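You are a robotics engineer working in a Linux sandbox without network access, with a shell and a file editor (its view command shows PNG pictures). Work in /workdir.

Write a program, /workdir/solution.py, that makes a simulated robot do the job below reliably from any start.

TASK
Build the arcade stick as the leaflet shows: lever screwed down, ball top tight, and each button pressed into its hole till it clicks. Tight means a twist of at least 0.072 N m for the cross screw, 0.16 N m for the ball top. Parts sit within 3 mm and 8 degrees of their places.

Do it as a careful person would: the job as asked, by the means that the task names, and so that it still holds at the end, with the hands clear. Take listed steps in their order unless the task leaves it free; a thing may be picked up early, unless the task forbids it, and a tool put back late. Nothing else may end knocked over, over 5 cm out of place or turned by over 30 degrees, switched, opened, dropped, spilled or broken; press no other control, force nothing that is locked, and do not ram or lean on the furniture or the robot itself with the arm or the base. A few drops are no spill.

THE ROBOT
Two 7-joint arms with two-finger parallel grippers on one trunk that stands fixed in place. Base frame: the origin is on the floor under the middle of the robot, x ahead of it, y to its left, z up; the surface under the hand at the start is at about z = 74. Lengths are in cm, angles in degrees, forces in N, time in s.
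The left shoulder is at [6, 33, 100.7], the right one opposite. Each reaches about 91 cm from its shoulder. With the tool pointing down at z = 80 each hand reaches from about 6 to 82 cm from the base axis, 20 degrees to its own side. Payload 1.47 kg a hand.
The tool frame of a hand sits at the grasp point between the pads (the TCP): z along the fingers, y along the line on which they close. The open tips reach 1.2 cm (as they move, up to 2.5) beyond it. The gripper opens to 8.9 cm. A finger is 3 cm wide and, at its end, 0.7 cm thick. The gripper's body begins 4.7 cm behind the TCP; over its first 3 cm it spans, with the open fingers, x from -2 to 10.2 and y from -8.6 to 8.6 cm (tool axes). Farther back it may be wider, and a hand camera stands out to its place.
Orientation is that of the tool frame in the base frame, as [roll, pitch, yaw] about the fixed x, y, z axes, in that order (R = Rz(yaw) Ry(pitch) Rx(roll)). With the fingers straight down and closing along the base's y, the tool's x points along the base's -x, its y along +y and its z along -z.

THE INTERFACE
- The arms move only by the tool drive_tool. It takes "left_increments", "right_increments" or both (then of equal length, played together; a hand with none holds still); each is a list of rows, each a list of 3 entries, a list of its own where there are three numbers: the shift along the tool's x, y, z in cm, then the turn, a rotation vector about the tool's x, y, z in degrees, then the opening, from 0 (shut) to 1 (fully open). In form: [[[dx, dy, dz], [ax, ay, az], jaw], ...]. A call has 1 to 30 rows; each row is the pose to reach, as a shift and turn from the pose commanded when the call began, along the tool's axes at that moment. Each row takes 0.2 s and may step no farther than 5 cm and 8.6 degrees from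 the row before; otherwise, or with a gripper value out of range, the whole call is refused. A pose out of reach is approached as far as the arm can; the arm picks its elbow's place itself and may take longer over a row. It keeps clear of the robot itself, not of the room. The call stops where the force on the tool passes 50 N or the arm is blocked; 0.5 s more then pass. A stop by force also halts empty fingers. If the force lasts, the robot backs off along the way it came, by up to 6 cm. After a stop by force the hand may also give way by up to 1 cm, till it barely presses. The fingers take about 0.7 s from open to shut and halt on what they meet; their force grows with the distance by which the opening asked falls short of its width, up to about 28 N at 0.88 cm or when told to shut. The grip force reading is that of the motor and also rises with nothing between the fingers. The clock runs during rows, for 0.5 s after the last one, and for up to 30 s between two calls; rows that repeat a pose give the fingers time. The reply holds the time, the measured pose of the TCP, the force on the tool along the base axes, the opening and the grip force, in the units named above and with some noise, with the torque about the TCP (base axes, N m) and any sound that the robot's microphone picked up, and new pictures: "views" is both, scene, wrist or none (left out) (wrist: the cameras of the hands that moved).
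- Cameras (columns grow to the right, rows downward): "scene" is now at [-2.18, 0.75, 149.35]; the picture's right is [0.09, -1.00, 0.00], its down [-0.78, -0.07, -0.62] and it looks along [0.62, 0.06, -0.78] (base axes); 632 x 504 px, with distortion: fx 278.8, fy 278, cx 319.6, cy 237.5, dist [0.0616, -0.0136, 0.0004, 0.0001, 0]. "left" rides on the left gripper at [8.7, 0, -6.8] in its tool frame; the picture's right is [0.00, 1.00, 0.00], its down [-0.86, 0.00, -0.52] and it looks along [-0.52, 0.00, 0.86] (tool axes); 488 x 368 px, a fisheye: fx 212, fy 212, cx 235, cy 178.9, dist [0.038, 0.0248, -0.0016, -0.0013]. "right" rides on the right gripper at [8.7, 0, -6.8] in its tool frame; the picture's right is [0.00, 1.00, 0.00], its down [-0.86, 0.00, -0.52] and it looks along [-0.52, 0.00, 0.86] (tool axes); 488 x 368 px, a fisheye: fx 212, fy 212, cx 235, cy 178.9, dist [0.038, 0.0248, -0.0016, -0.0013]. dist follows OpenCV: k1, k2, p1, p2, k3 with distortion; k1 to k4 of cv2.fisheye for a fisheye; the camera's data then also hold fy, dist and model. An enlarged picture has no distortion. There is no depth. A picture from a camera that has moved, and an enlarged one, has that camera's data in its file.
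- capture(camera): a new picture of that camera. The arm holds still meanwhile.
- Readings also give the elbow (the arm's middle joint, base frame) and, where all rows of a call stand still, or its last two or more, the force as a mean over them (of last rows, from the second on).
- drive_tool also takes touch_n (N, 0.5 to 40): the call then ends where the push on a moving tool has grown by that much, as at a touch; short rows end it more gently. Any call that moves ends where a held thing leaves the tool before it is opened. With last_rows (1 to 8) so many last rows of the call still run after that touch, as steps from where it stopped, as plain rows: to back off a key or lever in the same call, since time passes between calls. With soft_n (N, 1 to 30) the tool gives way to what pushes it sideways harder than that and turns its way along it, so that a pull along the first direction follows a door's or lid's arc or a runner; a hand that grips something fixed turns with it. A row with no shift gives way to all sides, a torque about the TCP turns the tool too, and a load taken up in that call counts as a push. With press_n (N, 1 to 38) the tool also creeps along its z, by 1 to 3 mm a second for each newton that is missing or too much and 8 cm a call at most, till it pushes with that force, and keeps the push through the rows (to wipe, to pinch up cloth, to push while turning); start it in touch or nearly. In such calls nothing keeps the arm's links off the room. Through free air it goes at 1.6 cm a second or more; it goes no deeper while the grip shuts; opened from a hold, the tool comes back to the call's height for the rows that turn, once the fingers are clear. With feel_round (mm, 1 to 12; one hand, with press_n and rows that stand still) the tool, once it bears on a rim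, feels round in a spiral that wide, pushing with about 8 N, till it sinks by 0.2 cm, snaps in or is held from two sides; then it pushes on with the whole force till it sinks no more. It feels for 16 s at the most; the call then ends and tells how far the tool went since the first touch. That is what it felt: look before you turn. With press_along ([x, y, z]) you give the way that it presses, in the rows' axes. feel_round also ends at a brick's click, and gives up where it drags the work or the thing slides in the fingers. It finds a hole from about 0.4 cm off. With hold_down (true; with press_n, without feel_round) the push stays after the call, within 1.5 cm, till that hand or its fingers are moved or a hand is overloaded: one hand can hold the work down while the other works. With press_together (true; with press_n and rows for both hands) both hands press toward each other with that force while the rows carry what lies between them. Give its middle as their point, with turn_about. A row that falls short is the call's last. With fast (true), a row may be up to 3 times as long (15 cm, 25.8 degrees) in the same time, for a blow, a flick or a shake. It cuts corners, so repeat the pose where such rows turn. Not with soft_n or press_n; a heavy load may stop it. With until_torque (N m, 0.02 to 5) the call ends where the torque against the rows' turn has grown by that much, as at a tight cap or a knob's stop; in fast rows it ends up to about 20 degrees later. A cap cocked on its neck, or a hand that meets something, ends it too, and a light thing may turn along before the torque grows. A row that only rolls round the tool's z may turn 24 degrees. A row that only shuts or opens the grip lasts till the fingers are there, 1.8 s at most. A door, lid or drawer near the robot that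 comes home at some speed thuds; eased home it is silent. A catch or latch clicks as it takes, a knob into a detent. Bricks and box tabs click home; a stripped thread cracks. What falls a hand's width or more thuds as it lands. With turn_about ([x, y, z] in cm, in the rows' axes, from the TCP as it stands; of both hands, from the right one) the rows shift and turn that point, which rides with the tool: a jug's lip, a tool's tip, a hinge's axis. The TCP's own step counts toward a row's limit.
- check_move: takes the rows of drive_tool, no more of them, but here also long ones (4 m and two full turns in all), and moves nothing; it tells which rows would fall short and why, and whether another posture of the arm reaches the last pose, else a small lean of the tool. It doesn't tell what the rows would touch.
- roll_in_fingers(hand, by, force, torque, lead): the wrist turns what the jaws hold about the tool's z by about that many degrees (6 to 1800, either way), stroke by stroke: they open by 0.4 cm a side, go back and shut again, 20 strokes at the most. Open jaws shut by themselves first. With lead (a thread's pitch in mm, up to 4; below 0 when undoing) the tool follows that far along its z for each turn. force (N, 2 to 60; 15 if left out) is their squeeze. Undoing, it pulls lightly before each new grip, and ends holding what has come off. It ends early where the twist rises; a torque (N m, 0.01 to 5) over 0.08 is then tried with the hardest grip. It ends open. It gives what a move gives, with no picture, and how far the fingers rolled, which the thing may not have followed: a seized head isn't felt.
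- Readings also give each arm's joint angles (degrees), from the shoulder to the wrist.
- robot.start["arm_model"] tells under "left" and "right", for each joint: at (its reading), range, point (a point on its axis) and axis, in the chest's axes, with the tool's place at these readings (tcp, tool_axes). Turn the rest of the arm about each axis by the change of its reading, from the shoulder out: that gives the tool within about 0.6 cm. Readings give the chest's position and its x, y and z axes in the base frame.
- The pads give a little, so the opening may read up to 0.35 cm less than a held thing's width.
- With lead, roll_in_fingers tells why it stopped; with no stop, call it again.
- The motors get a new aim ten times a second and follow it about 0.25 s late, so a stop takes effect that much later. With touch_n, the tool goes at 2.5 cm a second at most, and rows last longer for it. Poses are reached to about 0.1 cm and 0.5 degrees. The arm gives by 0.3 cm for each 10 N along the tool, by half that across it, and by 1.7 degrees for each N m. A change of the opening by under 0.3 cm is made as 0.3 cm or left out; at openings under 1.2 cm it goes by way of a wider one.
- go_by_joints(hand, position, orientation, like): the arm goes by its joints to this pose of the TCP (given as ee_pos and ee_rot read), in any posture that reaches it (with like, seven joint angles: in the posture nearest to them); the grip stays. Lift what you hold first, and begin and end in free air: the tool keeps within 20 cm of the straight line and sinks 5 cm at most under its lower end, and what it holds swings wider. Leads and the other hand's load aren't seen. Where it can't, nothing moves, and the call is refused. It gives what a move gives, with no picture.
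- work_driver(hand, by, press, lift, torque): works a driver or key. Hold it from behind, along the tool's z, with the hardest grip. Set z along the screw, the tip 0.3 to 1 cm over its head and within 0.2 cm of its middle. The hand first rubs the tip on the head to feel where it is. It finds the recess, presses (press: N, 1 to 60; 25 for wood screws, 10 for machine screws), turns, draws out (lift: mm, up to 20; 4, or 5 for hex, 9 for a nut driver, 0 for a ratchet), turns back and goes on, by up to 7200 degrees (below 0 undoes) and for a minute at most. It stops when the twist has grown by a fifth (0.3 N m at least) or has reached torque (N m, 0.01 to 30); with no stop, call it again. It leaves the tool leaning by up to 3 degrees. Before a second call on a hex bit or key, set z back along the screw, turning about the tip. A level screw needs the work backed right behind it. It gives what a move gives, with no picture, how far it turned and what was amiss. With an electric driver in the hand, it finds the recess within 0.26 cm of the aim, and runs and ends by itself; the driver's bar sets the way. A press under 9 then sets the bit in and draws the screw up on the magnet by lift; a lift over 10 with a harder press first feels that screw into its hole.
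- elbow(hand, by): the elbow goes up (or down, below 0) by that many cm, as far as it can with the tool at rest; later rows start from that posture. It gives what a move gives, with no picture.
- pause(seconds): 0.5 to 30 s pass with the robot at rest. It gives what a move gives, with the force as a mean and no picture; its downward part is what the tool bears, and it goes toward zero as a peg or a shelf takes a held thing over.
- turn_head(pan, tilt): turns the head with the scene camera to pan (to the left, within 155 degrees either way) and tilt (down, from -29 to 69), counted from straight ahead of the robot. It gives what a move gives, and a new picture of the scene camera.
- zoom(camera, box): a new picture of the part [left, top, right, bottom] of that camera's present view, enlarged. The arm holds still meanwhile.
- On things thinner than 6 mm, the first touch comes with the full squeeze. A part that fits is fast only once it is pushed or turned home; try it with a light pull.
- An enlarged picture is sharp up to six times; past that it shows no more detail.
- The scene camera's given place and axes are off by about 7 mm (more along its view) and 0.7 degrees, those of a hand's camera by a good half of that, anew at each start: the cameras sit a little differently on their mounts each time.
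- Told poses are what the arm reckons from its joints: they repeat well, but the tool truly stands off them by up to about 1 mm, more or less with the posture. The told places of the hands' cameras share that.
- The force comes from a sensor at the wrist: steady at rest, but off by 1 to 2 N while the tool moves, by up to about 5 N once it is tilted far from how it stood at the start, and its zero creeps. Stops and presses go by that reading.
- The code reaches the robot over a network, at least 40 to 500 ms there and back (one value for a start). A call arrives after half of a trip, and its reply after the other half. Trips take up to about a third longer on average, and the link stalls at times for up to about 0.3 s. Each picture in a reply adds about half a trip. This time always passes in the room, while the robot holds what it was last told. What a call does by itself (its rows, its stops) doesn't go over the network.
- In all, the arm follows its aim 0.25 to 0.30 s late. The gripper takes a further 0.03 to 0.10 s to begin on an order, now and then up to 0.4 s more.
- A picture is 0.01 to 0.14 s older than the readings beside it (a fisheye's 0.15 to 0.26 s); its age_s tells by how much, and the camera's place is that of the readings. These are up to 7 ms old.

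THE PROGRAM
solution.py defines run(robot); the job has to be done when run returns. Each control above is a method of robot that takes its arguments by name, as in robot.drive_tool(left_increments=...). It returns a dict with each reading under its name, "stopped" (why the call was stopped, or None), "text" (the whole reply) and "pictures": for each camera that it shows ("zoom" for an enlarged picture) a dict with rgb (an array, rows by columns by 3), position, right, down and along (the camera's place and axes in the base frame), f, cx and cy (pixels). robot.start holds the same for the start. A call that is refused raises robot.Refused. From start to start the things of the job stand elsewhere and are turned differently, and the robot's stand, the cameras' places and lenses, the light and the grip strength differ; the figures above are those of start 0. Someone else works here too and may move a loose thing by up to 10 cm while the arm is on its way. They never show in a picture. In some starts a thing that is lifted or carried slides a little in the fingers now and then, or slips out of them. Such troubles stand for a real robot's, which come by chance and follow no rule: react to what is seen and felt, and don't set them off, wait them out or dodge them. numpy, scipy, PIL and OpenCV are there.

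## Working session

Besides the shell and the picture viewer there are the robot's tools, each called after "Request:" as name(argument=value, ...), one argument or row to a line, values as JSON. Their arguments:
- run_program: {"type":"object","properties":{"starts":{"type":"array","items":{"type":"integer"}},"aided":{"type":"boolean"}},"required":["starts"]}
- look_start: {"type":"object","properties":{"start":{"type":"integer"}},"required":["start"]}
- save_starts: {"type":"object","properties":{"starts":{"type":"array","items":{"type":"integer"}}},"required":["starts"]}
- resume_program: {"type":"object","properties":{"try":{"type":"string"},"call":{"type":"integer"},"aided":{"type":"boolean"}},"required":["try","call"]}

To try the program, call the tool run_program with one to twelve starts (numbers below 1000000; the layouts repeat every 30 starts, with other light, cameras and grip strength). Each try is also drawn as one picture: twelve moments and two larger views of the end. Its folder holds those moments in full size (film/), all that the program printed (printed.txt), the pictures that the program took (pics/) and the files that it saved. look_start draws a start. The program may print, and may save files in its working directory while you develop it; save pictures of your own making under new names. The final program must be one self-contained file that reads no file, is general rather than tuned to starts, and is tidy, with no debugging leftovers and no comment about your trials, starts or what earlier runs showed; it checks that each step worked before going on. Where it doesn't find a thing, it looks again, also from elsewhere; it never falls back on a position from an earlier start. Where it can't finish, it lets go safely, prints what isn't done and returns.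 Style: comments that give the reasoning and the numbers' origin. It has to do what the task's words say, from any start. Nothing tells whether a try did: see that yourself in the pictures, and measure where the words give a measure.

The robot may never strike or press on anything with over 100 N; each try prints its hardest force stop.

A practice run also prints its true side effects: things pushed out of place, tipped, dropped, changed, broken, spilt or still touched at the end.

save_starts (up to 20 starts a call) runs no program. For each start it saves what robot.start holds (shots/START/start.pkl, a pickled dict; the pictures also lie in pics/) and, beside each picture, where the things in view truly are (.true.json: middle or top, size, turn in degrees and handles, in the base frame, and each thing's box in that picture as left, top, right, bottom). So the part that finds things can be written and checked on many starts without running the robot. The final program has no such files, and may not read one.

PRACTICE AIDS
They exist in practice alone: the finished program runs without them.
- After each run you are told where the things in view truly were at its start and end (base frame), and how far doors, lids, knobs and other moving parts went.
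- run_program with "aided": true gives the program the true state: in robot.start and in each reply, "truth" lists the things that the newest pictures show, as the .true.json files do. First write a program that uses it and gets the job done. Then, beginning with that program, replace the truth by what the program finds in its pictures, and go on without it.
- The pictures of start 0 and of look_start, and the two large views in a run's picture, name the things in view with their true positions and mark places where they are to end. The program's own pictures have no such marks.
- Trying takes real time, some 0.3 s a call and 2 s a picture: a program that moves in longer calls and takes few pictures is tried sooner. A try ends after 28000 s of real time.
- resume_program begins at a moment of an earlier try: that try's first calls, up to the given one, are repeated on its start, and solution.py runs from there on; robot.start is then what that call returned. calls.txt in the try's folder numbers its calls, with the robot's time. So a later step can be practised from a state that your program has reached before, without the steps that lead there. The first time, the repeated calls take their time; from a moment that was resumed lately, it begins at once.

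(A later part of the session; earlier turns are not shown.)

```bash
cd /workdir; cat dev/p1_core.py
```

```text
"""Builds the arcade stick: lever, two screws, dust washer, ball top, eight buttons.

Lengths are in cm and angles in degrees, in the robot's base frame, unless said otherwise.
"""
import contextlib
import itertools
import math

import cv2
import numpy as np
from scipy import ndimage
from scipy.spatial.transform import Rotation

TABLE = 74.0                    # height of the table top, from the robot's description
UP = np.array([0.0, 0.0, 1.0])
LEVEL = np.eye(3)[:2]           # the two level directions
FULL_OPEN = 8.88                # the opening that the gripper reads when told 1


class Failed(Exception):
    """A step did not work out; the text says which and how."""


class NoWay(Failed):
    """A hand has no clear path to where it should go."""


# ---------------------------------------------------------------- geometry

def turn(vector):
    """Rotation matrix (or matrices) of a rotation vector in degrees."""
    return Rotation.from_rotvec(np.array(vector, float), degrees=True).as_matrix()


def turn_of(matrix):
    """Rotation vector, in degrees, of a rotation matrix (or matrices)."""
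    return Rotation.from_matrix(matrix).as_rotvec(degrees=True)


def heading(angle):
    """Level unit vector at this angle from the base's x."""
    return np.array([math.cos(math.radians(angle)), math.sin(math.radians(angle)), 0.0])


def bearing(vector):
    return math.degrees(math.atan2(vector[1], vector[0]))


def unit(vector):
    return vector / (np.linalg.norm(vector, axis=-1, keepdims=True) + 1e-12)


def level_gap(a, b):
    return math.hypot(a[0] - b[0], a[1] - b[1])


def at_height(point, z):
    return np.array([point[0], point[1], z], float)


def tilt_of(axes):
    return math.degrees(math.acos(np.clip(axes[2, 2], -1, 1)))


def wrap(angle, period=360.0):
    return (angle + period / 2) % period - period / 2


def tool_axes(facing, lean=0.0):
    """Axes of a tool that points down with its camera toward `facing`.

    `lean` swings the fingertips toward `facing`, about the line on which the fingers close, so the
    pads stay upright and can still take an upright round thing.
    """
    return turn(facing * UP) @ np.diag([1.0, -1.0, -1.0]) @ turn([0, lean, 0])


def tip_reach(width):
    """How far the fingertips lie beyond the TCP; measured by touching the table at these openings."""
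    return float(np.interp(width, [0, 0.8, 2.2, 3.6, 5.3, 7.0, 8.9], [2.47, 2.52, 2.54, 2.49, 2.25, 1.87, 1.25]))


# ---------------------------------------------------------------- the room, as far as the arms must avoid it

class Block:
    """An upright prism from the table to `top`: a rectangle with rounded corners (or a circle)."""

    def __init__(self, centre, top, length=0.0, width=0.0, yaw=0.0, radius=0.0):
        self.centre, self.top, self.radius = at_height(centre, 0.0), top, radius
        self.half = np.array([length, width]) / 2
        self.axes = turn(yaw * UP)[:2, :2]
        self.lean = np.zeros(2)     # how far its top is shifted from its foot

    def level_distance(self, points):
        beyond = np.abs((points[..., :2] - self.centre[:2]) @ self.axes) - self.half
        outside = np.hypot(np.maximum(beyond[..., 0], 0), np.maximum(beyond[..., 1], 0))
        return outside + np.minimum(beyond.max(-1), 0) - self.radius

    def distance(self, points):
        aside, above = self.level_distance(points), points[..., 2] - self.top
        return np.hypot(np.maximum(aside, 0), np.maximum(above, 0)) + np.minimum(np.maximum(aside, above), 0)


class Room(dict):
    """The blocks that stand for each known thing, by the thing's name."""

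    pit = None      # a block round the case's large holes, through which small parts could be lost

    def blocks(self, skip=()):
        return [block for name, blocks in self.items() if name not in skip for block in blocks]

    def distance(self, points, skip=()):
        """Distance of each point from the nearest thing that isn't in `skip`."""
        flat = points.reshape(-1, 3)
        least = np.full(len(flat), 99.0)
        for block in self.blocks(skip):
            near = flat[:, 2] < block.top + 10      # 10 cm exceeds any sphere's radius with its margin
            least[near] = np.minimum(least[near], block.distance(flat[near]))
        return least.reshape(points.shape[:-1])


# ---------------------------------------------------------------- the arm

# Spheres round the links, matched to the arm's outline in head camera pictures: the joint that
# carries the sphere (from 0), its place from the shoulder with all joints at zero (y outward), its
# radius. The radii include 1 cm for what that match may have missed.
ARM_SPHERES = np.array([
    (2, 0, 0, 12, 7), (2, 0, 0, 20, 7), (2, 3, -1, 27, 7), (3, 5.25, -1, 29.3, 7), (3, 5.25, 7, 29.3, 7),
    (3, 0, 8, 34, 6.5), (3, -2.5, 4, 39, 6.5), (3, -2.5, 0, 45, 6), (4, -2.5, 0, 51, 6), (4, -2.5, 5, 57, 6),
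    (4, -2.5, 5, 63.5, 6.8), (5, -2.5, -1, 63.5, 6), (5, -10.1, 0, 63.5, 6), (5, -10.1, 0, 70, 5.2)])


def hand_spheres(width):
    """Spheres (x, y, z, radius in the tool frame) round a hand whose fingers stand `width` apart."""
    tip = tip_reach(width)
    spheres = [(0, -3, -6.9, 2.4), (0, 0, -6.9, 2.4), (0, 3, -6.9, 2.4),       # body
               (0, -2, -11, 3.5), (0, 2, -11, 3.5), (0, 0, -15, 4.2),
               (9.2, 0, -7.2, 2.4), (6.3, 0, -10.5, 1.2)]                       # camera and its stalk
    for side in (-1, 1):
        pad = width / 2
        spheres += [(-3.8, side * 1.5, z, 2.1) for z in (-9.4, -12)]            # counterweight
        spheres += [(x, side * (pad + 0.35), tip - back, 0.37)
                    for x in (-1.15, -0.4, 0.4, 1.15) for back in (0.37, 1.2)]
        spheres += [(x, side * (pad + 0.5), tip - back, 0.7) for x in (-0.8, 0.8) for back in (2.2, 3.6)]
        spheres += [(0, side * (pad + 0.7), tip - 1.5, 0.6), (0, side * (pad + 0.8), tip - 5.4, 1.5),
                    (0, side * (pad + 2.9), tip - 7.2, 1.5)]                    # rib and knuckles
    return np.array(spheres)


class Arm:
    """Kinematics of one arm, from the model that the robot gives. Works on many postures at once."""

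    def __init__(self, model, chest):
        self.low, self.high = np.array(model['range']).T
        axes, shift, points, directions = np.eye(3), np.zeros(3), [], []
        for point, axis, reading in zip(model['point'], model['axis'], model['at']):
            point, axis = np.array(point), unit(np.array(axis))
            points.append(axes @ point + shift + chest)
            directions.append(axes @ axis)
            back = turn(-reading * axis)
            shift, axes = shift + axes @ (point - back @ point), axes @ back
        self.points, self.directions = np.array(points), np.array(directions)
        self.tcp = axes @ model['tcp'] + shift + chest
        self.tool = Rotation.from_matrix(axes @ np.array(model['tool_axes']).T).as_matrix()
        self.shoulder = self.points[0]
        self.side = np.sign(self.shoulder[1])       # the arms mirror each other
        self.cross = np.array([np.cross(np.eye(3), axis) for axis in self.directions])

    def links(self, joints):
        angles = np.radians(np.atleast_2d(joints))[:, :, None, None]
        steps = np.eye(3) + np.sin(angles) * self.cross + (1 - np.cos(angles)) * (self.cross @ self.cross)
        axes, shifts = np.empty_like(steps), np.empty(steps.shape[:3])
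        rotation, shift = np.broadcast_to(np.eye(3), steps[:, 0].shape), 0.0
        for j, point in enumerate(self.points):
            shift = shift + (rotation @ (point - steps[:, j] @ point)[..., None])[..., 0]
            rotation = rotation @ steps[:, j]
            axes[:, j], shifts[:, j] = rotation, shift
        return axes, shifts

    def solve(self, joints, position, axes, rounds):
        """Least joint motion to these tool poses, which is how the robot itself follows rows.

        Returns the postures and how far each falls short (a radian counts as 20 cm).
        """
        joints = np.array(np.atleast_2d(joints), float)
        for done in range(rounds + 1):
            rotations, shifts = self.links(joints)
            tcp = rotations[:, 6] @ self.tcp + shifts[:, 6]
            now = rotations[:, 6] @ self.tool
            error = np.hstack([position - tcp, 20 * np.radians(turn_of(axes @ now.transpose(0, 2, 1)))])
            if done == rounds:
                return joints, np.linalg.norm(error, axis=1)
            spin = np.einsum('njab,jb->nja', rotations, self.directions)
            pivot = np.einsum('njab,jb->nja', rotations, self.points) + shifts
            jacobian = np.concatenate([np.cross(spin, tcp[:, None] - pivot), 20 * spin], 2)
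            damping = 0.5 + np.minimum((error ** 2).sum(1), 20)[:, None, None]      # or it overshoots near a straight joint
            pull = np.linalg.solve(jacobian.transpose(0, 2, 1) @ jacobian + damping * np.eye(6), error[..., None])
            step = np.degrees(jacobian @ pull)[..., 0]
            step *= np.minimum(1, 15 / (np.abs(step).max(1, keepdims=True) + 1e-9))
            joints = np.clip(joints + step, self.low, self.high)

    def polar(self, position, axes, last_joint=0.0):
        """A pose as (azimuth, radius, height, tilt about two level axes, yaw), seen from the shoulder.

        The yaw is the camera's side, from straight outward; it is unwound so as to match the last
        joint, which is at its ends when the camera faces the shoulder.
        """
        azimuth = bearing(position - self.shoulder)
        local = turn(-azimuth * UP) @ axes
        swing = np.cross(-UP, local[:, 2])
        tilt = unit(swing) * math.degrees(math.atan2(np.linalg.norm(swing), -local[2, 2]))
        yaw, expected = bearing((turn(-tilt) @ local)[:, 0]), self.side * last_joint
        return np.array([azimuth, level_gap(position, self.shoulder), position[2], tilt[0], tilt[1],
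                         expected + wrap(yaw - expected)])

    def poses(self, polar):
        """Positions and axes of an array of polar poses."""
        flat = polar.reshape(-1, 6)
        round_shoulder = turn(flat[:, :1] * UP)
        position = self.shoulder * [1, 1, 0] + round_shoulder[:, :, 0] * flat[:, 1:2] + flat[:, 2:3] * UP
        axes = round_shoulder @ turn(np.c_[flat[:, 3:5], np.zeros(len(flat))]) @ turn(flat[:, 5:] * UP)
        shape = polar.shape[:-1]
        return position.reshape(*shape, 3), (axes @ tool_axes(0)).reshape(*shape, 3, 3)

    def upright_postures(self, position, axes):
        """Postures with the elbow up that reach these poses, and how far each falls short."""
        polar = np.array([self.polar(p, a) for p, a in zip(position, axes)])
        seed = np.tile([0.0, 15, 0, 95, 0, 70, 0], (len(polar), 1))
        seed[:, 0], seed[:, 6] = -self.side * polar[:, 0], self.side * polar[:, 5]
        return self.solve(seed, position, axes, 25)

    def strained(self, joints):
        """True where a joint is within 4 degrees of its end, or the arm nearly straight (J4 near 23) or folded."""
        return ((joints < self.low + 4) | (joints > self.high - 4)).any(-1) | (joints[..., 3] < 38) | (joints[..., 3] > 168)

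    def spheres(self, joints, on_tool):
        """Centres and radii of the arm's spheres, followed by those of `on_tool`."""
        rotations, shifts = self.links(joints)
        link = np.r_[ARM_SPHERES[:, 0].astype(int), np.full(len(on_tool), 6)]
        at_zero = np.vstack([self.shoulder + ARM_SPHERES[:, 1:4] * [1, self.side, 1],
                             self.tcp + on_tool[:, :3] @ self.tool.T])
        centres = np.einsum('nsab,sb->nsa', rotations[:, link], at_zero) + shifts[:, link]
        return centres, np.r_[ARM_SPHERES[:, 4], on_tool[:, 3]]


# ---------------------------------------------------------------- moving a hand

NOTHING = np.zeros((0, 4))
TRAVEL_MARGIN = 1.5     # room kept round the hand on its way; things are mapped to about 0.7 cm


class Hand:
    """One arm with its gripper: plans clear paths and drives them."""

    def __init__(self, robot, name, room, partings):
        self.robot, self.name, self.room, self.partings = robot, name, room, partings
        self.arm = Arm(robot.start['arm_model'][name], np.array(robot.start['chest position']))
        self.opening = FULL_OPEN    # the opening last asked for
        self.held = None            # the Held part, if any
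        self.partner = None         # the other hand; only one works at a time
        self.heard = ''             # the sounds since this was last emptied
        self.read(robot.start)

    def read(self, reply):
        def value(key):
            return np.array(reply[f'{self.name}_{key}'], float)
        self.reply, self.position, self.joints = reply, value('ee_pos'), value('joint angles')
        self.axes = Rotation.from_euler('xyz', value('ee_rot'), degrees=True).as_matrix()
        self.width, self.force = float(value('width')), value('force')
        self.heard += str(reply.get('heard') or '')
        return reply

    def to_base(self, point):
        return self.position + self.axes @ point

    def to_tool(self, point):
        return (point - self.position) @ self.axes

    def part_with(self):
        """Notes that the held part is gone, and where."""
        self.partings.insert(0, (self.held.name, self.held.pose(self)[0]))
        self.held = None

    def check_hold(self):
        """Whether the part is still between the pads. If the fingers have shut further, it is gone.

        They may have caught it by a thinner place as it landed; then it is let down till it stands, and freed.
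        """
        if self.held and (self.width < 0.1 or abs(self.width - self.held.grip.width) > 0.4):
            self.part_with()
            if self.set_opening(0) > 0.25:
                self.move(at_height(self.position, min(TABLE + 3, self.position[2])), step=0.2, touch_n=3)
                self.set_opening(self.width + 1.2)
                self.shift(7 * UP, step=1.0)
        return self.held is not None

    # ---- driving

    def rows(self, positions, spins):
        """Rows through these positions. They count from the measured pose, so errors don't add up."""
        jaw = float(np.clip(self.opening / FULL_OPEN, 0, 1))
        return {self.name + '_increments': [[self.to_tool(p).tolist(), s.tolist(), jaw] for p, s in zip(positions, spins)]}

    def drive(self, positions, axes, **options):
        """Drives through the poses, 30 rows to a call. Returns why it stopped, or None."""
        for first in range(0, len(positions), 30):
            rows = self.rows(positions[first:first + 30], turn_of(self.axes.T @ axes[first:first + 30]))
            try:
                reply = self.read(self.robot.drive_tool(**rows, **options))
            except self.robot.Refused as refusal:
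                raise Failed(f'the {self.name} hand is not where it should be: {refusal}') from None
            stopped = reply['stopped'] or 'out of reach' in reply['text'] and 'a pose was out of reach'
            if stopped and self.held and 'left the tool' in stopped:
                name = self.held.name
                raise Failed(f'the {name} has slipped {"in" if self.check_hold() else "out of"} the fingers')
            if stopped:
                return stopped
        return None

    def reaches(self, positions, axes):
        """The robot's own word on a path, for it also knows where it would meet itself. It takes 30 long rows."""
        spins = turn_of(self.axes.T @ axes)
        for before, spin in zip(spins[:-1], spins[1:]):
            if np.linalg.norm(spin - before) > 180:     # past half a turn it has to be told to go on the same way
                spin -= 360 * unit(spin)
        picked = np.linspace(len(positions) - 1, 0, min(30, len(positions))).round().astype(int)[::-1]
        try:
            return 'fall short' not in self.robot.check_move(**self.rows(positions[picked], spins[picked]))['text']
        except self.robot.Refused:
            return False

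    def line(self, position, axes=None, step=2.0, about=np.zeros(3)):
        """Poses on the straight way from here; the tool point `about` goes straight while the tool turns."""
        axes = self.axes if axes is None else axes
        start, end, spin = self.to_base(about), position + axes @ about, turn_of(self.axes.T @ axes)
        count = max(1, math.ceil(np.linalg.norm(end - start) / step), math.ceil(np.linalg.norm(spin) / 7))
        share = np.arange(1, count + 1)[:, None] / count
        turned = self.axes @ turn(share * spin)
        return start + share * (end - start) - turned @ about, turned

    def move(self, position, axes=None, step=2.0, about=np.zeros(3), **options):
        return self.drive(*self.line(position, axes, step, about), **options)

    def lower(self, position, axes, slowly, touch_n):
        """Goes down to a pose, or till it touches. A stop comes 0.25 s late, so the last stretch is slow."""
        # The wrist may have come to lie either way round, so the links are checked as they really stand.
        if np.min(self.clearances(self.arm.solve(self.joints, position, axes, 8)[0], NOTHING)) < -0.3:
            raise Failed(f'the {self.name} arm would come down on something')
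        heights = np.arange(self.position[2] - position[2] - 0.5, slowly, -0.5)
        heights = np.r_[heights, np.arange(slowly, 0.01, -0.12), 0]
        return self.drive(position + np.outer(heights, UP), [axes] * len(heights), touch_n=touch_n)

    def shift(self, by, **options):
        return self.move(self.position + by, **options)

    def hold(self, rows=3, **options):
        return self.drive([self.position] * rows, [self.axes] * rows, **options)

    def set_opening(self, width):
        self.opening = width
        self.hold(4)
        return self.width

    # ---- planning

    def clearances(self, joints, on_tool, skip=()):
        """For each posture, how near the arm and the spheres on its tool come to the things, and to the table."""
        centres, radii = self.arm.spheres(joints, on_tool)
        body = np.linalg.norm((centres - self.partner.arm.shoulder)[..., :2], axis=2) - 10      # the other arm's upper part
        return (np.minimum(self.room.distance(centres, skip), body) - radii).min(1), (centres[..., 2] - TABLE - radii).min(1)

    def rate(self, positions, axes, width, load=NOTHING, skip=()):
        """Clearance from the things at each pose with the elbow up; minus infinity where the pose can't be had."""
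        joints, short = self.arm.upright_postures(positions, axes)
        things, table = self.clearances(joints, np.vstack([hand_spheres(width), load]), skip)
        return np.where((short < 0.05) & ~self.arm.strained(joints) & (table > 0.3), things, -np.inf)

    def rehearse(self, positions, axes):
        """Postures along several paths (path, pose, ...) from here, and which paths can be followed."""
        joints, along = np.tile(self.joints, (len(positions), 1)), []
        able = np.ones(len(positions), bool)
        for k in range(positions.shape[1]):
            joints, short = self.arm.solve(joints, positions[:, k], axes[:, k], 3)
            # Where the wrist is nearly straight it has far to turn, and the robot takes its time over that.
            able &= short < np.where(np.abs(joints[:, 5]) < 15, 1.5, 0.3)
            able &= ((joints > self.arm.low + 1) & (joints < self.arm.high - 1)).all(1)
            along.append(joints)
        return np.stack(along, 1), able & (short < 0.3) & ~self.arm.strained(joints)

    def routes(self, goal):
        """Ways to a polar pose: straight, or up, round the shoulder and down, at several heights."""
        here = self.arm.polar(self.position, self.axes, self.joints[6])
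        yield np.linspace(here, goal, 6)
        leaning = [math.hypot(*end[3:5]) > 18 for end in (here, goal)]
        for height, furthest, righted in itertools.product((84, 88, 93, 98, 104, 110), (80, 60, 48, 36), {False, *leaning}):
            if height < max(here[2], goal[2]) - 5 or 80 > furthest > max(here[1], goal[1]):
                continue
            corners = np.array([here, here, here, goal, goal, goal])
            corners[2:4, 2] = np.maximum(corners[2:4, 2], height)
            corners[2:4, 1] = np.minimum(corners[2:4, 1], furthest)
            # A hand that leans runs out of reach as it rises, or its wrist comes straight and flips over.
            corners[2:4, 3:5] *= not righted
            for end, inner, leans in zip((1, 4), (2, 3), leaning):
                # Leave and arrive straight up and down, for as long as the arm can.
                rise = 3 if leans and righted else 99 if corners[end, 1] < 62 else 5
                corners[end, 2] = min(corners[inner, 2], corners[end, 2] + rise)
            yield corners

    @staticmethod
    def detours(routes):
        """The routes over again, with the two corners next to one end pushed aside by chance, to get round the driver."""
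        chance = np.random.default_rng(0)
        for k in chance.integers(len(routes), size=160):
            corners, first = routes[k].copy(), chance.choice([1, 3])
            corners[first:first + 2] += chance.normal(size=6) * [10, 5, 3, 10, 10, 25] + chance.normal(size=(2, 6)) * 2
            yield corners

    @staticmethod
    def sample(corners):
        """Polar poses along the corners, no farther apart than one row may step."""
        poses = []
        for a, b in zip(corners[:-1], corners[1:]):
            change = np.abs(b - a)
            shift = math.hypot(math.radians(change[0]) * max(a[1], b[1]), change[1], change[2])
            spin = abs(b[0] - a[0] + b[5] - a[5]) + math.hypot(change[3], change[4])
            spin += change[0] * math.radians(max(math.hypot(a[3], a[4]), math.hypot(b[3], b[4])))
            count = math.ceil(max(shift / 3.5, spin / 7.5) - 1e-6)
            poses += [a + (b - a) * k / count for k in range(1, count + 1)]
        return np.array(poses or [corners[-1]])

    def plan(self, position, axes, sink=0.0):
        """A clear path to a pose, as positions and axes, that leaves the arm room to `sink` there; None if there is none."""
        posture = self.arm.upright_postures(position[None], axes[None])[0][0]
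        routes = list(self.routes(self.arm.polar(position, axes, posture[6])))
        return self.shortest(routes, posture, sink) or self.shortest(self.detours(routes), posture, sink)

    def shortest(self, routes, posture, sink):
        """The shortest of these routes that is clear.

        If possible it flips no joint over from `posture`, and takes no small part over the case's holes.
        """
        paths = [self.sample(route) for route in routes]
        longest = max(map(len, paths))
        positions, turned = self.arm.poses(np.array([np.pad(p, ((0, longest - len(p)), (0, 0)), 'edge') for p in paths]))
        joints, able = self.rehearse(positions, turned)
        sunk = self.arm.solve(joints[:, -1], positions[:, -1] - sink * UP, turned[:, -1], 5)[0]
        able &= np.minimum(*self.clearances(sunk, NOTHING)) > 0.2
        on_tool = np.vstack([hand_spheres(self.width), self.held.spheres()]) if self.held else hand_spheres(self.opening)
        cost = np.array([len(path) for path in paths]) + 1000 * (np.abs(joints[:, -1] - posture) > 90).any(1)
        if self.held and self.held.small:
            cost += 4 * (self.room.pit.level_distance(positions) < 0).sum(1)
        for k in sorted(np.flatnonzero(able), key=cost.item):
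            count = len(paths[k])
            steps = np.vstack([self.joints, joints[k, :count]])
            halves = np.linspace(0, count, 2 * count + 1)
            postures = np.array([np.interp(halves, range(count + 1), angles) for angles in steps.T]).T
            clear = np.minimum(*self.clearances(postures, on_tool))
            # The full margin can't be had right at the ends, which lie close to the work.
            asked = np.minimum.reduce([np.full(len(halves), TRAVEL_MARGIN), clear[0] - 0.3 + 0.2 * halves,
                                       max(clear[-1], 0.2) - 0.1 + 0.2 * (count - halves)])
            if (clear >= asked).all() and self.reaches(positions[k, :count], turned[k, :count]):
                return positions[k, :count], turned[k, :count]
        return None

    def travel(self, position, axes, sink=0.0):
        """Goes to a pose by a clear path, if need be by way of the rest pose. False if there is no way."""
        if not self.partner.rest():
            raise Failed(f'the {self.partner.name} hand cannot get out of the way')
        path = self.plan(position, axes, sink)
        if path is None and self.rest():
            path = self.plan(position, axes, sink)
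        if path is None:
            return False
        stopped = self.drive(*path)
        if stopped:
            raise Failed(f'the {self.name} hand did not get through: {stopped}')
        return True

    def go(self, position, axes, sink=0.0):
        if not self.travel(position, axes, sink):
            raise NoWay(f'the {self.name} hand finds no clear way')

    def rest(self):
        """Goes high up beside the table's middle, out of the other arm's and the head camera's way.

        Rows let the elbow wander, so there it is set upright again.
        """
        position = self.arm.shoulder + 26 * heading(32 * self.arm.side)
        position[2] = 108
        axes = tool_axes(32 * self.arm.side)
        path = self.plan(position, axes) if np.linalg.norm(position - self.position) > 2 else ([], [])
        if path is None:
            # With its wrist flipped the arm may not get there by rows, so it rises clear and goes on by its joints.
            here = self.arm.polar(self.position, self.axes)
            for corner in (here + [0, 0, 5, 0, 0, 0], [here[0], min(here[1], 55), 108, 0, 0, here[5]]):
                self.move(*self.arm.poses(np.array(corner)), touch_n=5)
        elif self.drive(*path):
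            return False
        like = self.arm.upright_postures(position[None], axes[None])[0][0]
        for _ in range(3):      # the robot's own search for a way does not always succeed at once
            if np.abs(like - self.joints).max() > 12 and self.position[2] > 103:
                with contextlib.suppress(self.robot.Refused):
                    self.read(self.robot.go_by_joints(
                        hand=self.name, position=position.tolist(), like=like.tolist(),
                        orientation=Rotation.from_matrix(axes).as_euler('xyz', degrees=True).tolist()))
        return np.linalg.norm(position - self.position) < 2
```

```bash
cd /workdir; cat dev/p6_handling.py
```

```text
# ---------------------------------------------------------------- taking, carrying and setting down

class Grip:
    """A way to take a part: its `point` comes to lie at `hold` in the tool frame.

    The fingers come down from `rise` above, `opening` apart, and should then read `width`. The tool
    may have any of `facings` (counted from the part's x or from the way that it tilts, each at its
    cost) and of `leans`. For a `low` part the fingertips have to stand on what it lies on.
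    """

    def __init__(self, point, hold, opening, width, facings, leans=(0,), rise=4.0, costs=0.0, low=False):
        self.point, self.hold = np.array(point, float), np.array(hold, float)
        self.opening, self.width, self.facings, self.leans = opening, width, facings, leans
        self.rise, self.costs, self.low = rise, costs, low

    def poses(self, origin, axes, lean):
        yaw = bearing(axes[:, 2]) if 30 < tilt_of(axes) < 150 else bearing(axes[:, 1]) - 90
        tools = np.array([tool_axes(yaw + facing, lean) for facing in self.facings])
        return origin + axes @ self.point - tools @ self.hold, tools

    def snug(self):
        """This grip for a tight corner: the angles come in finer steps, and the fingers pass the part by only 0.35."""
        facings = np.add.outer(self.facings, (-5, 0, 5)).ravel()
        opening = self.opening if self.low else self.width + 0.7        # a screw that lies askew needs it all
        return Grip(self.point, self.hold, opening, self.width, facings, range(min(self.leans), max(self.leans) + 1, 5),
                    self.rise, np.repeat(self.costs + np.zeros(len(self.facings)), 3), self.low)


ALL_ROUND = range(0, 360, 15)
FAR_LEANS = (0, 15, 30, 45, 60)     # each 15 degrees add about 5 cm of reach
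# Round parts are held near the pads' lowest corner, so that a leaning hand still brings them far down.
RIM_HOLD = (-0.6, 0, 1.7)
# A screw is held by its head in that very corner, where its shank can swing clear of the pads.
HEAD_HOLD = (-1.12, 0, 2.09)


def button_grip(name, leans):
    flange = 2 * BUTTON_HOLES[name][1] + 0.3
    return Grip(2.62 * UP, RIM_HOLD, flange + 1.3, flange, ALL_ROUND, leans)


# The grips by which things can be put into their places (the red end of the driver's bar would hide its bit) ...
FITTING_GRIPS = {
    'lever': Grip(2.35 * UP, tip_reach(PLATE_WIDTH) * UP, 5.8, PLATE_WIDTH, (90, 270), rise=6.5),
    'driver': Grip(19.6 * UP, (0, 0, 0), 6.2, DRIVER_SIDE, (90, 270), rise=8.5, costs=np.array([0, 3])),
    'washer': Grip(-0.1 * UP, RIM_HOLD, 5.0, 3.7, ALL_ROUND, (0, 10, 20, 30)),
    'ball': Grip((0, 0, 0), 1.5 * UP, 5.0, 3.36, ALL_ROUND, rise=4.5),
    **{name: Grip(0.15 * UP, HEAD_HOLD, 2.2, 0.88, (0,), low=True) for name in SCREWS},
    **{name: button_grip(name, (0, 10, 20, 30, 40)) for name in BUTTON_HOLES}}
# ... and the freer ones by which they can be fetched to where those are possible.
ASKEW = np.arange(-45, 46, 15)
MOVING_GRIPS = {
    'lever': Grip(5.6 * UP, (-0.4, 0, 1.8), 2.6, 0.9, ALL_ROUND, FAR_LEANS),
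    'washer': FITTING_GRIPS['washer'],
    'ball': Grip((0, 0, 0), (-0.2, 0, 1.9), 5.0, 3.36, ALL_ROUND, FAR_LEANS, rise=4.5),
    **{name: Grip(0.15 * UP, HEAD_HOLD, 2.4, 0.88, np.r_[ASKEW, ASKEW + 180], FAR_LEANS,
                  costs=np.tile(np.abs(ASKEW) / 30, 2), low=True) for name in SCREWS},
    **{name: button_grip(name, FAR_LEANS) for name in BUTTON_HOLES}}
# A button that has rolled up against something can only be taken by its ends.
END_TO_END = Grip(BUTTON_HEIGHT / 2 * UP, (-0.8, 0, 1.7), 4.4, BUTTON_HEIGHT, (90, 270), (-20, *FAR_LEANS))
# So can a screw that lies along a wall. In either corner of the pads, the fingers pass it by only 0.3.
WALL_GRIPS = [Grip(-0.49 * UP, (x, 0, 2.14), 3.0, 1.8, np.r_[ASKEW[2:5] + 90, ASKEW[2:5] - 90],
                   costs=np.tile([1, 0, 1], 2), low=True) for x in (-1.2, 1.2)]
WALL_GRIPS += [Grip(0.15 * UP, (x, 0, 2.09), 2.4, 0.88, np.r_[ASKEW, ASKEW + 180], low=True) for x in (-1.2, 1.2)]


def turning_grip(name, tilt):
    """A grip across the plane in which a part is tilted, so that leaning the hand turns the part up."""
    if name == 'ball':
        point, width = 0, FITTING_GRIPS[name].width
    elif name == 'lever':       # by whichever is uppermost: the body, the plate or the shaft
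        point, width = {115: (1.2, LEVER_BODY), 135: (3.1, PLATE_WIDTH)}.get(tilt, (5.7, 0.9))
    elif name in SCREWS:
        point, width = (-1.2, 0.47) if tilt == 180 else (0.15, 0.88)        # by the shank, or the head
    elif tilt == 180:
        point, width = 0.85, 2 * BUTTON_HOLES[name][1] - 0.05     # by the body, above the flange
    else:
        point, width = 2.62, FITTING_GRIPS[name].width
    # Beyond these leans the camera or the wrist comes down on the table.
    return Grip(point * UP, (0, 0, 2.2 if name in SCREWS else 1.9), width + 1.6, width, (0, 180), range(-40, 61, 5))


def grip_for(bench, name, grips):
    """The grip from this table, unless the part lies so that it needs another."""
    grip, (origin, axes) = grips[name], bench.pose(name)
    tilt = KINDS[name].nearest_rest(axes)
    if name != 'ball' and tilt != KINDS[name].needed:
        return turning_grip(name, tilt)
    height = (origin + axes @ grip.point - bench.floor(origin))[2]
    if (name == 'washer' or name in BUTTON_HOLES) and height < 0.9:
        return Grip(grip.point, (tip_reach(grip.width) - height) * UP, grip.opening, grip.width, ALL_ROUND, low=True)
    return grip


def merits(hand, positions, tools, width, rise, load=NOTHING, skip=()):
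    """How good each of these working poses is, with the way down to it; minus infinity if it can't be had."""
    # The fingertips may be meant to touch down, so the pose itself is judged 0.45 higher.
    clear = np.minimum(hand.rate(positions + 0.45 * UP, tools, width, skip=skip),
                       hand.rate(positions + rise * UP, tools, width, load, skip) - 0.5)
    away = (positions - hand.arm.shoulder)[:, :2]
    outward = (unit(away) * unit(tools[:, :2, 0])).sum(1)
    stretch = np.maximum(np.linalg.norm(away, axis=1) - 55, 0)
    # Leaning outward by over 20 degrees takes the wrist through its straight posture, where it may flip.
    flip = np.maximum((unit(away) * tools[:, :2, 2]).sum(1) - 0.35, 0)
    flat = np.maximum(tools[:, 2, 2] + 0.7, 0)      # beyond 45 degrees the wrist comes low
    return np.where(clear > 0.3, np.minimum(clear, 1.5) + 0.3 * outward - 0.02 * stretch - 3 * flip - 5 * flat, -np.inf)


class Targets:
    """Poses at any of which a part may be let go, coming down from `rise` above; each may have a bonus."""

    def __init__(self, origins, axes, rise, bonus=0.0):
        self.origins, self.axes, self.rise, self.bonus = np.broadcast_to(origins, (len(axes), 3)), axes, rise, bonus

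    def merits(self, hand, held):
        return self.bonus + merits(hand, *held.tool_poses(self.origins, self.axes), held.grip.opening, self.rise,
                                   held.spheres(), [held.name])

    def approach(self, hand):
        """Carries the held part over the best of the poses, and returns that."""
        merit = self.merits(hand, hand.held)
        for k in np.argsort(-merit)[:12]:
            if merit[k] > -np.inf and hand.travel(*hand.held.tool_poses(self.origins[k] + self.rise * UP, self.axes[k]), self.rise):
                return self.origins[k], self.axes[k]
        raise Failed(f'the {hand.held.name} cannot be carried to its place')


def best_way(bench, name, grip, targets):
    """The grip with the hand, lean and facing by which a part is best taken to a target; None if there is none."""
    origin, axes = bench.pose(name)
    best, way = -np.inf, None
    for hand in bench.hands:
        for lean in grip.leans:
            positions, tools = grip.poses(origin, axes, lean)
            taking = merits(hand, positions, tools, grip.opening, grip.rise, skip=[name]) - grip.costs - abs(lean) / 40
            for place, tool in bench.gripped:       # if the part is still here, that way has not worked
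                taking -= (level_gap(place, origin) < 3) * np.exp(-np.linalg.norm(turn_of(tool.T @ tools), axis=1) / 30)
            # From opposite sides a tilted part is turned in opposite ways; otherwise all facings carry alike.
            for k in np.argsort(-taking)[:2 if len(taking) == 2 else 1]:
                if taking[k] > -np.inf:
                    held = Held(name, grip, (origin - positions[k]) @ tools[k], tools[k].T @ axes, 0)
                    merit = taking[k] + targets.merits(hand, held).max()
                    if merit > best:
                        best, way = merit, (grip, hand, lean, k)
    return way


def close_on(bench, name, grip, hand, lean, k):
    """Looks at a thing once more, comes down round it and shuts the fingers on it."""
    def pose(rise):
        positions, tools = grip.poses(*bench.pose(name), lean)
        return positions[k] + rise * UP, tools[k]

    bench.gripped.append(pose(0))
    from_above = bench.in_sight(hand.camera.eyes(*pose(grip.rise))[None], name)[0]
    if not from_above and bench.peer(hand, name):
        bench.sight(hand, name)
    hand.opening = grip.opening
    hand.go(*pose(grip.rise), grip.rise)
    if from_above:
        bench.sight(hand, name, focus=pose(-2)[0] if name == 'case' else None)
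    hand.move(*pose(grip.rise - 0.5))
    # Stretched far, the arm may be 0.3 wrong about its height, so for a low part the fingers go on till they touch.
    position, tool = pose(0)
    beyond, slowly, touch_n, leeway = (0.4, 0.9, 3, 0.6) if grip.low else (0, 0.1, 5, 0.45)
    hand.lower(position - beyond * UP, tool, slowly, touch_n)
    if hand.position[2] - position[2] > leeway:
        raise Failed(f'the fingers met something on the way down to the {name}')
    if abs(hand.set_opening(0) - grip.width) > 0.33:
        hand.set_opening(grip.opening)
        raise Failed(f'the fingers did not get hold of the {name}')


def lift(bench, name, grip, hand, lean, k):
    origin, axes = bench.pose(name)
    tilt = KINDS[name].nearest_rest(axes)
    if grip.low:        # the fingertips stand on what it lies on, at whatever height the arm reckons that
        origin = origin + (hand.position - grip.poses(origin, axes, lean)[0][k]) * UP
    if name in BUTTON_HOLES and tilt == 0:      # the pads set a cocked button straight
        straight = tipped(bearing(axes[:, 1]) - 90, 0)
        origin, axes = origin + (axes - straight) @ grip.point, straight
    origin, axes = hand.to_tool(origin), hand.axes.T @ axes
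    origin[1] -= (origin + axes @ grip.point)[1]        # the fingers have centred it
    hand.held = Held(name, grip, origin, axes, tilt)
    bench.forget(name)
    if hand.shift(grip.rise * UP, step=0.5, touch_n=15):
        let_go(hand, grip.rise)
    if not hand.check_hold():
        raise Failed(f'the {name} did not come up with the hand')
    return hand


def take(bench, name, grip, targets):
    """Takes a part so that it can be carried to one of the targets. Returns the hand; None if there is no way."""
    for _ in range(4):
        way = best_way(bench, name, grip, targets)
        if way is None:
            break
        with contextlib.suppress(NoWay):        # the next choice shuns the pose that could not be got to
            close_on(bench, name, *way)
            return lift(bench, name, *way)
    return None


def let_go(hand, rise):
    """Opens just enough to free the part, and goes straight up."""
    hand.part_with()
    hand.set_opening(hand.width + 0.9)
    hand.shift(rise * UP, step=1.0)


def resting_places(bench, name, user, tilt, drop=0.0):
    """Targets for a part at this tilt, `drop` above free spots of the table where the hand `user` can take it upright."""
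    kind = KINDS[name]
    spots = np.array([(x, y, TABLE + drop) for x in range(36, 67, 3) for y in range(-36, 37, 3)], float)
    # The taller a thing is, the more room the hand needs beside it.
    free = np.min([block.level_distance(spots) - 0.3 * (block.top - TABLE) for block in bench.room.blocks([name])], 0)
    reach = np.linalg.norm((spots - user.arm.shoulder)[:, :2], axis=1)
    bonus = np.where((free > kind.size + 1) & (reach > 33) & (reach < 62), np.minimum(free - kind.size, 7) / 3, -np.inf)
    bonus -= 0.02 * np.abs(reach - 50)
    origins, axes, bonuses = [], [], []
    for _ in range(8):
        spot, outward = spots[bonus.argmax()], bearing(spots[bonus.argmax()] - user.arm.shoulder)
        # A screw is taken facing its head, and the wrist can't face the shoulder.
        for yaw in range(-120, 121, 30) if name in SCREWS else range(0, 360, 30):
            for column, value in zip((origins, axes, bonuses), (*kind.resting(spot, outward + yaw, tilt), bonus.max())):
                column.append(value)
        bonus[np.linalg.norm(spots - spot, axis=1) < 8] = -np.inf
    return Targets(np.array(origins), np.array(axes), 4.0, np.array(bonuses))


def set_down(bench, hand, targets):
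    """Lowers the held part onto one of these resting places, and lets it go."""
    held, early = hand.held, []
    for _ in range(3):
        origin, axes = targets.approach(hand)
        position, tool = held.tool_poses(origin - 0.3 * UP, axes)
        hand.lower(position, tool, slowly=1.6 if held.name in SCREWS else 1.0, touch_n=3)
        short = hand.position[2] - position[2]
        # An early touch may be on something unseen. If it is as early at another spot, the part has slid in the fingers.
        if short < 1.7 or any(abs(short - before) < 0.4 for before in early):
            let_go(hand, held.grip.rise)
            bench.put(held.name, origin, axes)
            return
        early.append(short)
        hand.shift(targets.rise * UP)
        targets.bonus = np.where(np.linalg.norm(targets.origins - origin, axis=1) < 5, -np.inf, targets.bonus)
    raise Failed(f'no spot is free for the {held.name}')


def carry_over(bench, name, grip, targets):
    """Takes a part to one of these resting places. False if there is no way."""
    hand = take(bench, name, grip, targets)
    if hand:
        set_down(bench, hand, targets)
        if name != 'ball' and tilt_of(bench.pose(name)[1]) > 30:     # on its side it may have rolled
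            bench.inspect(name, bench.middle(name), span=2.0)
    return hand is not None


def shunt(bench, name, user):
    """Moves a part, as it lies, to a free spot within the upright reach of the hand `user`. False if there is no way."""
    tilt = KINDS[name].nearest_rest(bench.pose(name)[1])
    grips, targets = [grip_for(bench, name, MOVING_GRIPS)], resting_places(bench, name, user, tilt)
    if name in BUTTON_HOLES and tilt == 85:
        grips.append(END_TO_END)
    if name in SCREWS and tilt == 80:
        grips += WALL_GRIPS
    return any(carry_over(bench, name, grip, targets) for grip in grips + [grip.snug() for grip in grips])


def push_case_from(bench, name):
    """Pushes the case 1.5 away from a part that lies too near a wall for the fingers. False if there is no way."""
    origin, axes = bench.pose('case')
    place, half = ((bench.middle(name) - origin) @ axes)[:2], np.array([CASE_LENGTH, CASE_WIDTH]) / 2
    gaps = np.abs(place) - half
    if not 0 < gaps.max() < 4:
        return False
    outward = axes[:, gaps.argmax()] * np.sign(place[gaps.argmax()])
    # The shut fingers come down 3.5 from the wall, to 1.2 below its top, and so pass over the part.
    tips = origin + axes[:, :2] @ np.clip(place, 1 - half, half - 1) + 4.5 * outward - 1.2 * UP
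    tools = np.array([tool_axes(facing, lean) for lean in (0, 15, 30) for facing in ALL_ROUND])
    starts = tips - tip_reach(0) * tools[:, :, 2]
    merit = np.array([np.minimum(merits(hand, starts, tools, 0, 3), merits(hand, starts - 4 * outward, tools, 0, 3, skip=['case']))
                      for hand in bench.hands]) - 5 * tools[:, 2, 2]        # the more upright the better
    if merit.max() == -np.inf:
        return False
    side, k = np.unravel_index(merit.argmax(), merit.shape)
    hand = bench.hands[side]
    hand.opening = 0
    hand.go(starts[k] + 3 * UP, tools[k], 3)
    met_wall = not hand.lower(starts[k], tools[k], slowly=1.0, touch_n=5) and hand.shift(-3 * outward, step=0.2, touch_n=5)
    if met_wall:
        hand.shift(-2.5 * outward, step=0.3)        # the arm and the fingers give by 1 before it slides
        hand.shift(1.5 * outward)
        bench.put('case', origin - outward, axes)
    hand.shift(3 * UP)
    if bench.peer(hand, 'case'):
        bench.sight(hand, 'case', span=2)
    return bool(met_wall)


def make_room(bench, name, user):
    """Moves the case or the nearest loose part away from a part that no hand can get at. False if there is no way."""
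    gaps = {other: level_gap(bench.middle(other), bench.middle(name))
            for other in MOVING_GRIPS if other in bench.poses and other not in (name, *bench.placed)}
    return push_case_from(bench, name) or any(shunt(bench, other, user) for other in sorted(gaps, key=gaps.get) if gaps[other] < 9)


def turn_over(bench, name, user, goal):
    """Sets a part down at the tilt `goal`, which may differ from its own by 100 degrees. False if there is no way."""
    origin, axes = bench.pose(name)
    tilt = KINDS[name].nearest_rest(axes)
    # Held by its shank, a screw is too thin to be set right down by a leaning hand.
    targets = resting_places(bench, name, user, goal, drop=1.2 if name in SCREWS else 0)
    # Standing on an end, it can be tipped in any direction.
    yaws = bearing(origin - user.arm.shoulder) + np.array([0, 40, -40, 80, -80])
    for turned in [axes] if tilt % 180 else [tipped(yaw, tilt_of(axes)) for yaw in yaws]:
        bench.put(name, origin, turned)
        if carry_over(bench, name, turning_grip(name, tilt), targets):
            return True
    return False


def fetch(bench, name, targets):
    """Takes a part by its fitting grip, first turning it up or moving it if need be. Returns the hand."""
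    user, needed = bench.nearer_hand(targets.origins[0]), KINDS[name].needed
    for _ in range(7):
        if name != 'ball' or bench.circle_ball():
            tilt = KINDS[name].nearest_rest(bench.pose(name)[1])
            halfway = {115: 80, 135: 47}.get(tilt) if name == 'lever' else 85
            if tilt == needed:
                hand = take(bench, name, grip_for(bench, name, FITTING_GRIPS), targets)
                if hand:
                    return hand
            elif turn_over(bench, name, user, needed if tilt - needed <= 100 else halfway):
                continue
        if name not in MOVING_GRIPS or not (shunt(bench, name, user) or make_room(bench, name, user)):
            break
    raise Failed(f'the {name} cannot be taken so that it reaches its place')


# ---------------------------------------------------------------- putting one thing into another

class WouldNotGoIn(Failed):
    """A part met something at every try."""


class Mating:
    """How a part goes in: its leading point `tip` is taken `depth` past the mouth, and is in from `enough` on.

    The mouth is looked at with the tip `up` above it and `back` from the camera, clear of the line of sight.
    The way down ends at a push of `force`. A part that sits firmly in the fingers can then `feel` its way in.
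    """

    def __init__(self, tip, depth, enough, up, back, yaws=ALL_ROUND, force=4, feel=False):
        self.tip, self.depth, self.enough, self.force = tip * UP, depth, enough, force
        self.up, self.back, self.yaws, self.feel = up, back, yaws, feel

    def targets(self, mouth, axes):
        return Targets(mouth - self.depth * UP - self.tip, turn(np.outer(self.yaws, UP)) @ axes, self.depth + 2.5)


# Where to try after a miss, along and across the fingers: the cameras are least sure along them.
NUDGES = 0.1 * np.array([(0, 0), (0, 0), (1, 0), (-1, 0), (0, 0.8), (0, -0.8), (2, 0), (-2, 0),
                         (1, 1), (-1, -1), (1, -1), (-1, 1)])


def line_up(bench, hand, mating, mouth, aim):
    """Looks at the held part and at the mouth. Returns the tool's pose that puts the tip into the mouth."""
    held, (point, axes) = hand.held, mouth()
    _, target = mating.targets(point, axes).approach(hand)
    yaw = target @ axes.T
    bench.sight_held(hand)
    position, tool = held.tool_poses(point - mating.tip, target)
    if not hand.travel(position + mating.up * UP - mating.back * heading(bearing(tool[:, 0])), tool):
        hand.go(position + 2.5 * UP, tool)
    point, axes = aim()
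    return held.tool_poses(point - mating.tip, yaw @ axes)


def insert(bench, hand, mating, mouth, aim):
    """Lowers the held part into place. mouth() gives the mouth's pose as it is known, aim() after a new look."""
    for nudge in NUDGES:
        position, tool = line_up(bench, hand, mating, mouth, aim)
        position = position + nudge @ [heading(bearing(tool[:, 0]) + a) for a in (0, 90)]
        hand.move(position + max(hand.position[2] - position[2], 0.6) * UP, tool)
        hand.move(position + 0.45 * UP, tool, step=0.7)
        hand.lower(position - mating.depth * UP, tool, slowly=mating.depth + 0.33, touch_n=mating.force)
        for _ in range(2 * mating.feel):        # twice, for the washer has a shoulder to pass on the shaft
            if -0.5 < position[2] - hand.position[2] <= mating.enough:
                hand.hold(press_n=5, feel_round=4, press_along=(-UP @ hand.axes).tolist())
        if position[2] - hand.position[2] > mating.depth + 0.2:     # the fingers have come down on something
            hand.move(at_height(hand.position, position[2] - mating.depth), step=0.5)
        if position[2] - hand.position[2] > mating.enough:
            return
        hand.move(at_height(hand.position, position[2] + 2.5))
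    raise WouldNotGoIn(f'the {hand.held.name} would not go in')
```

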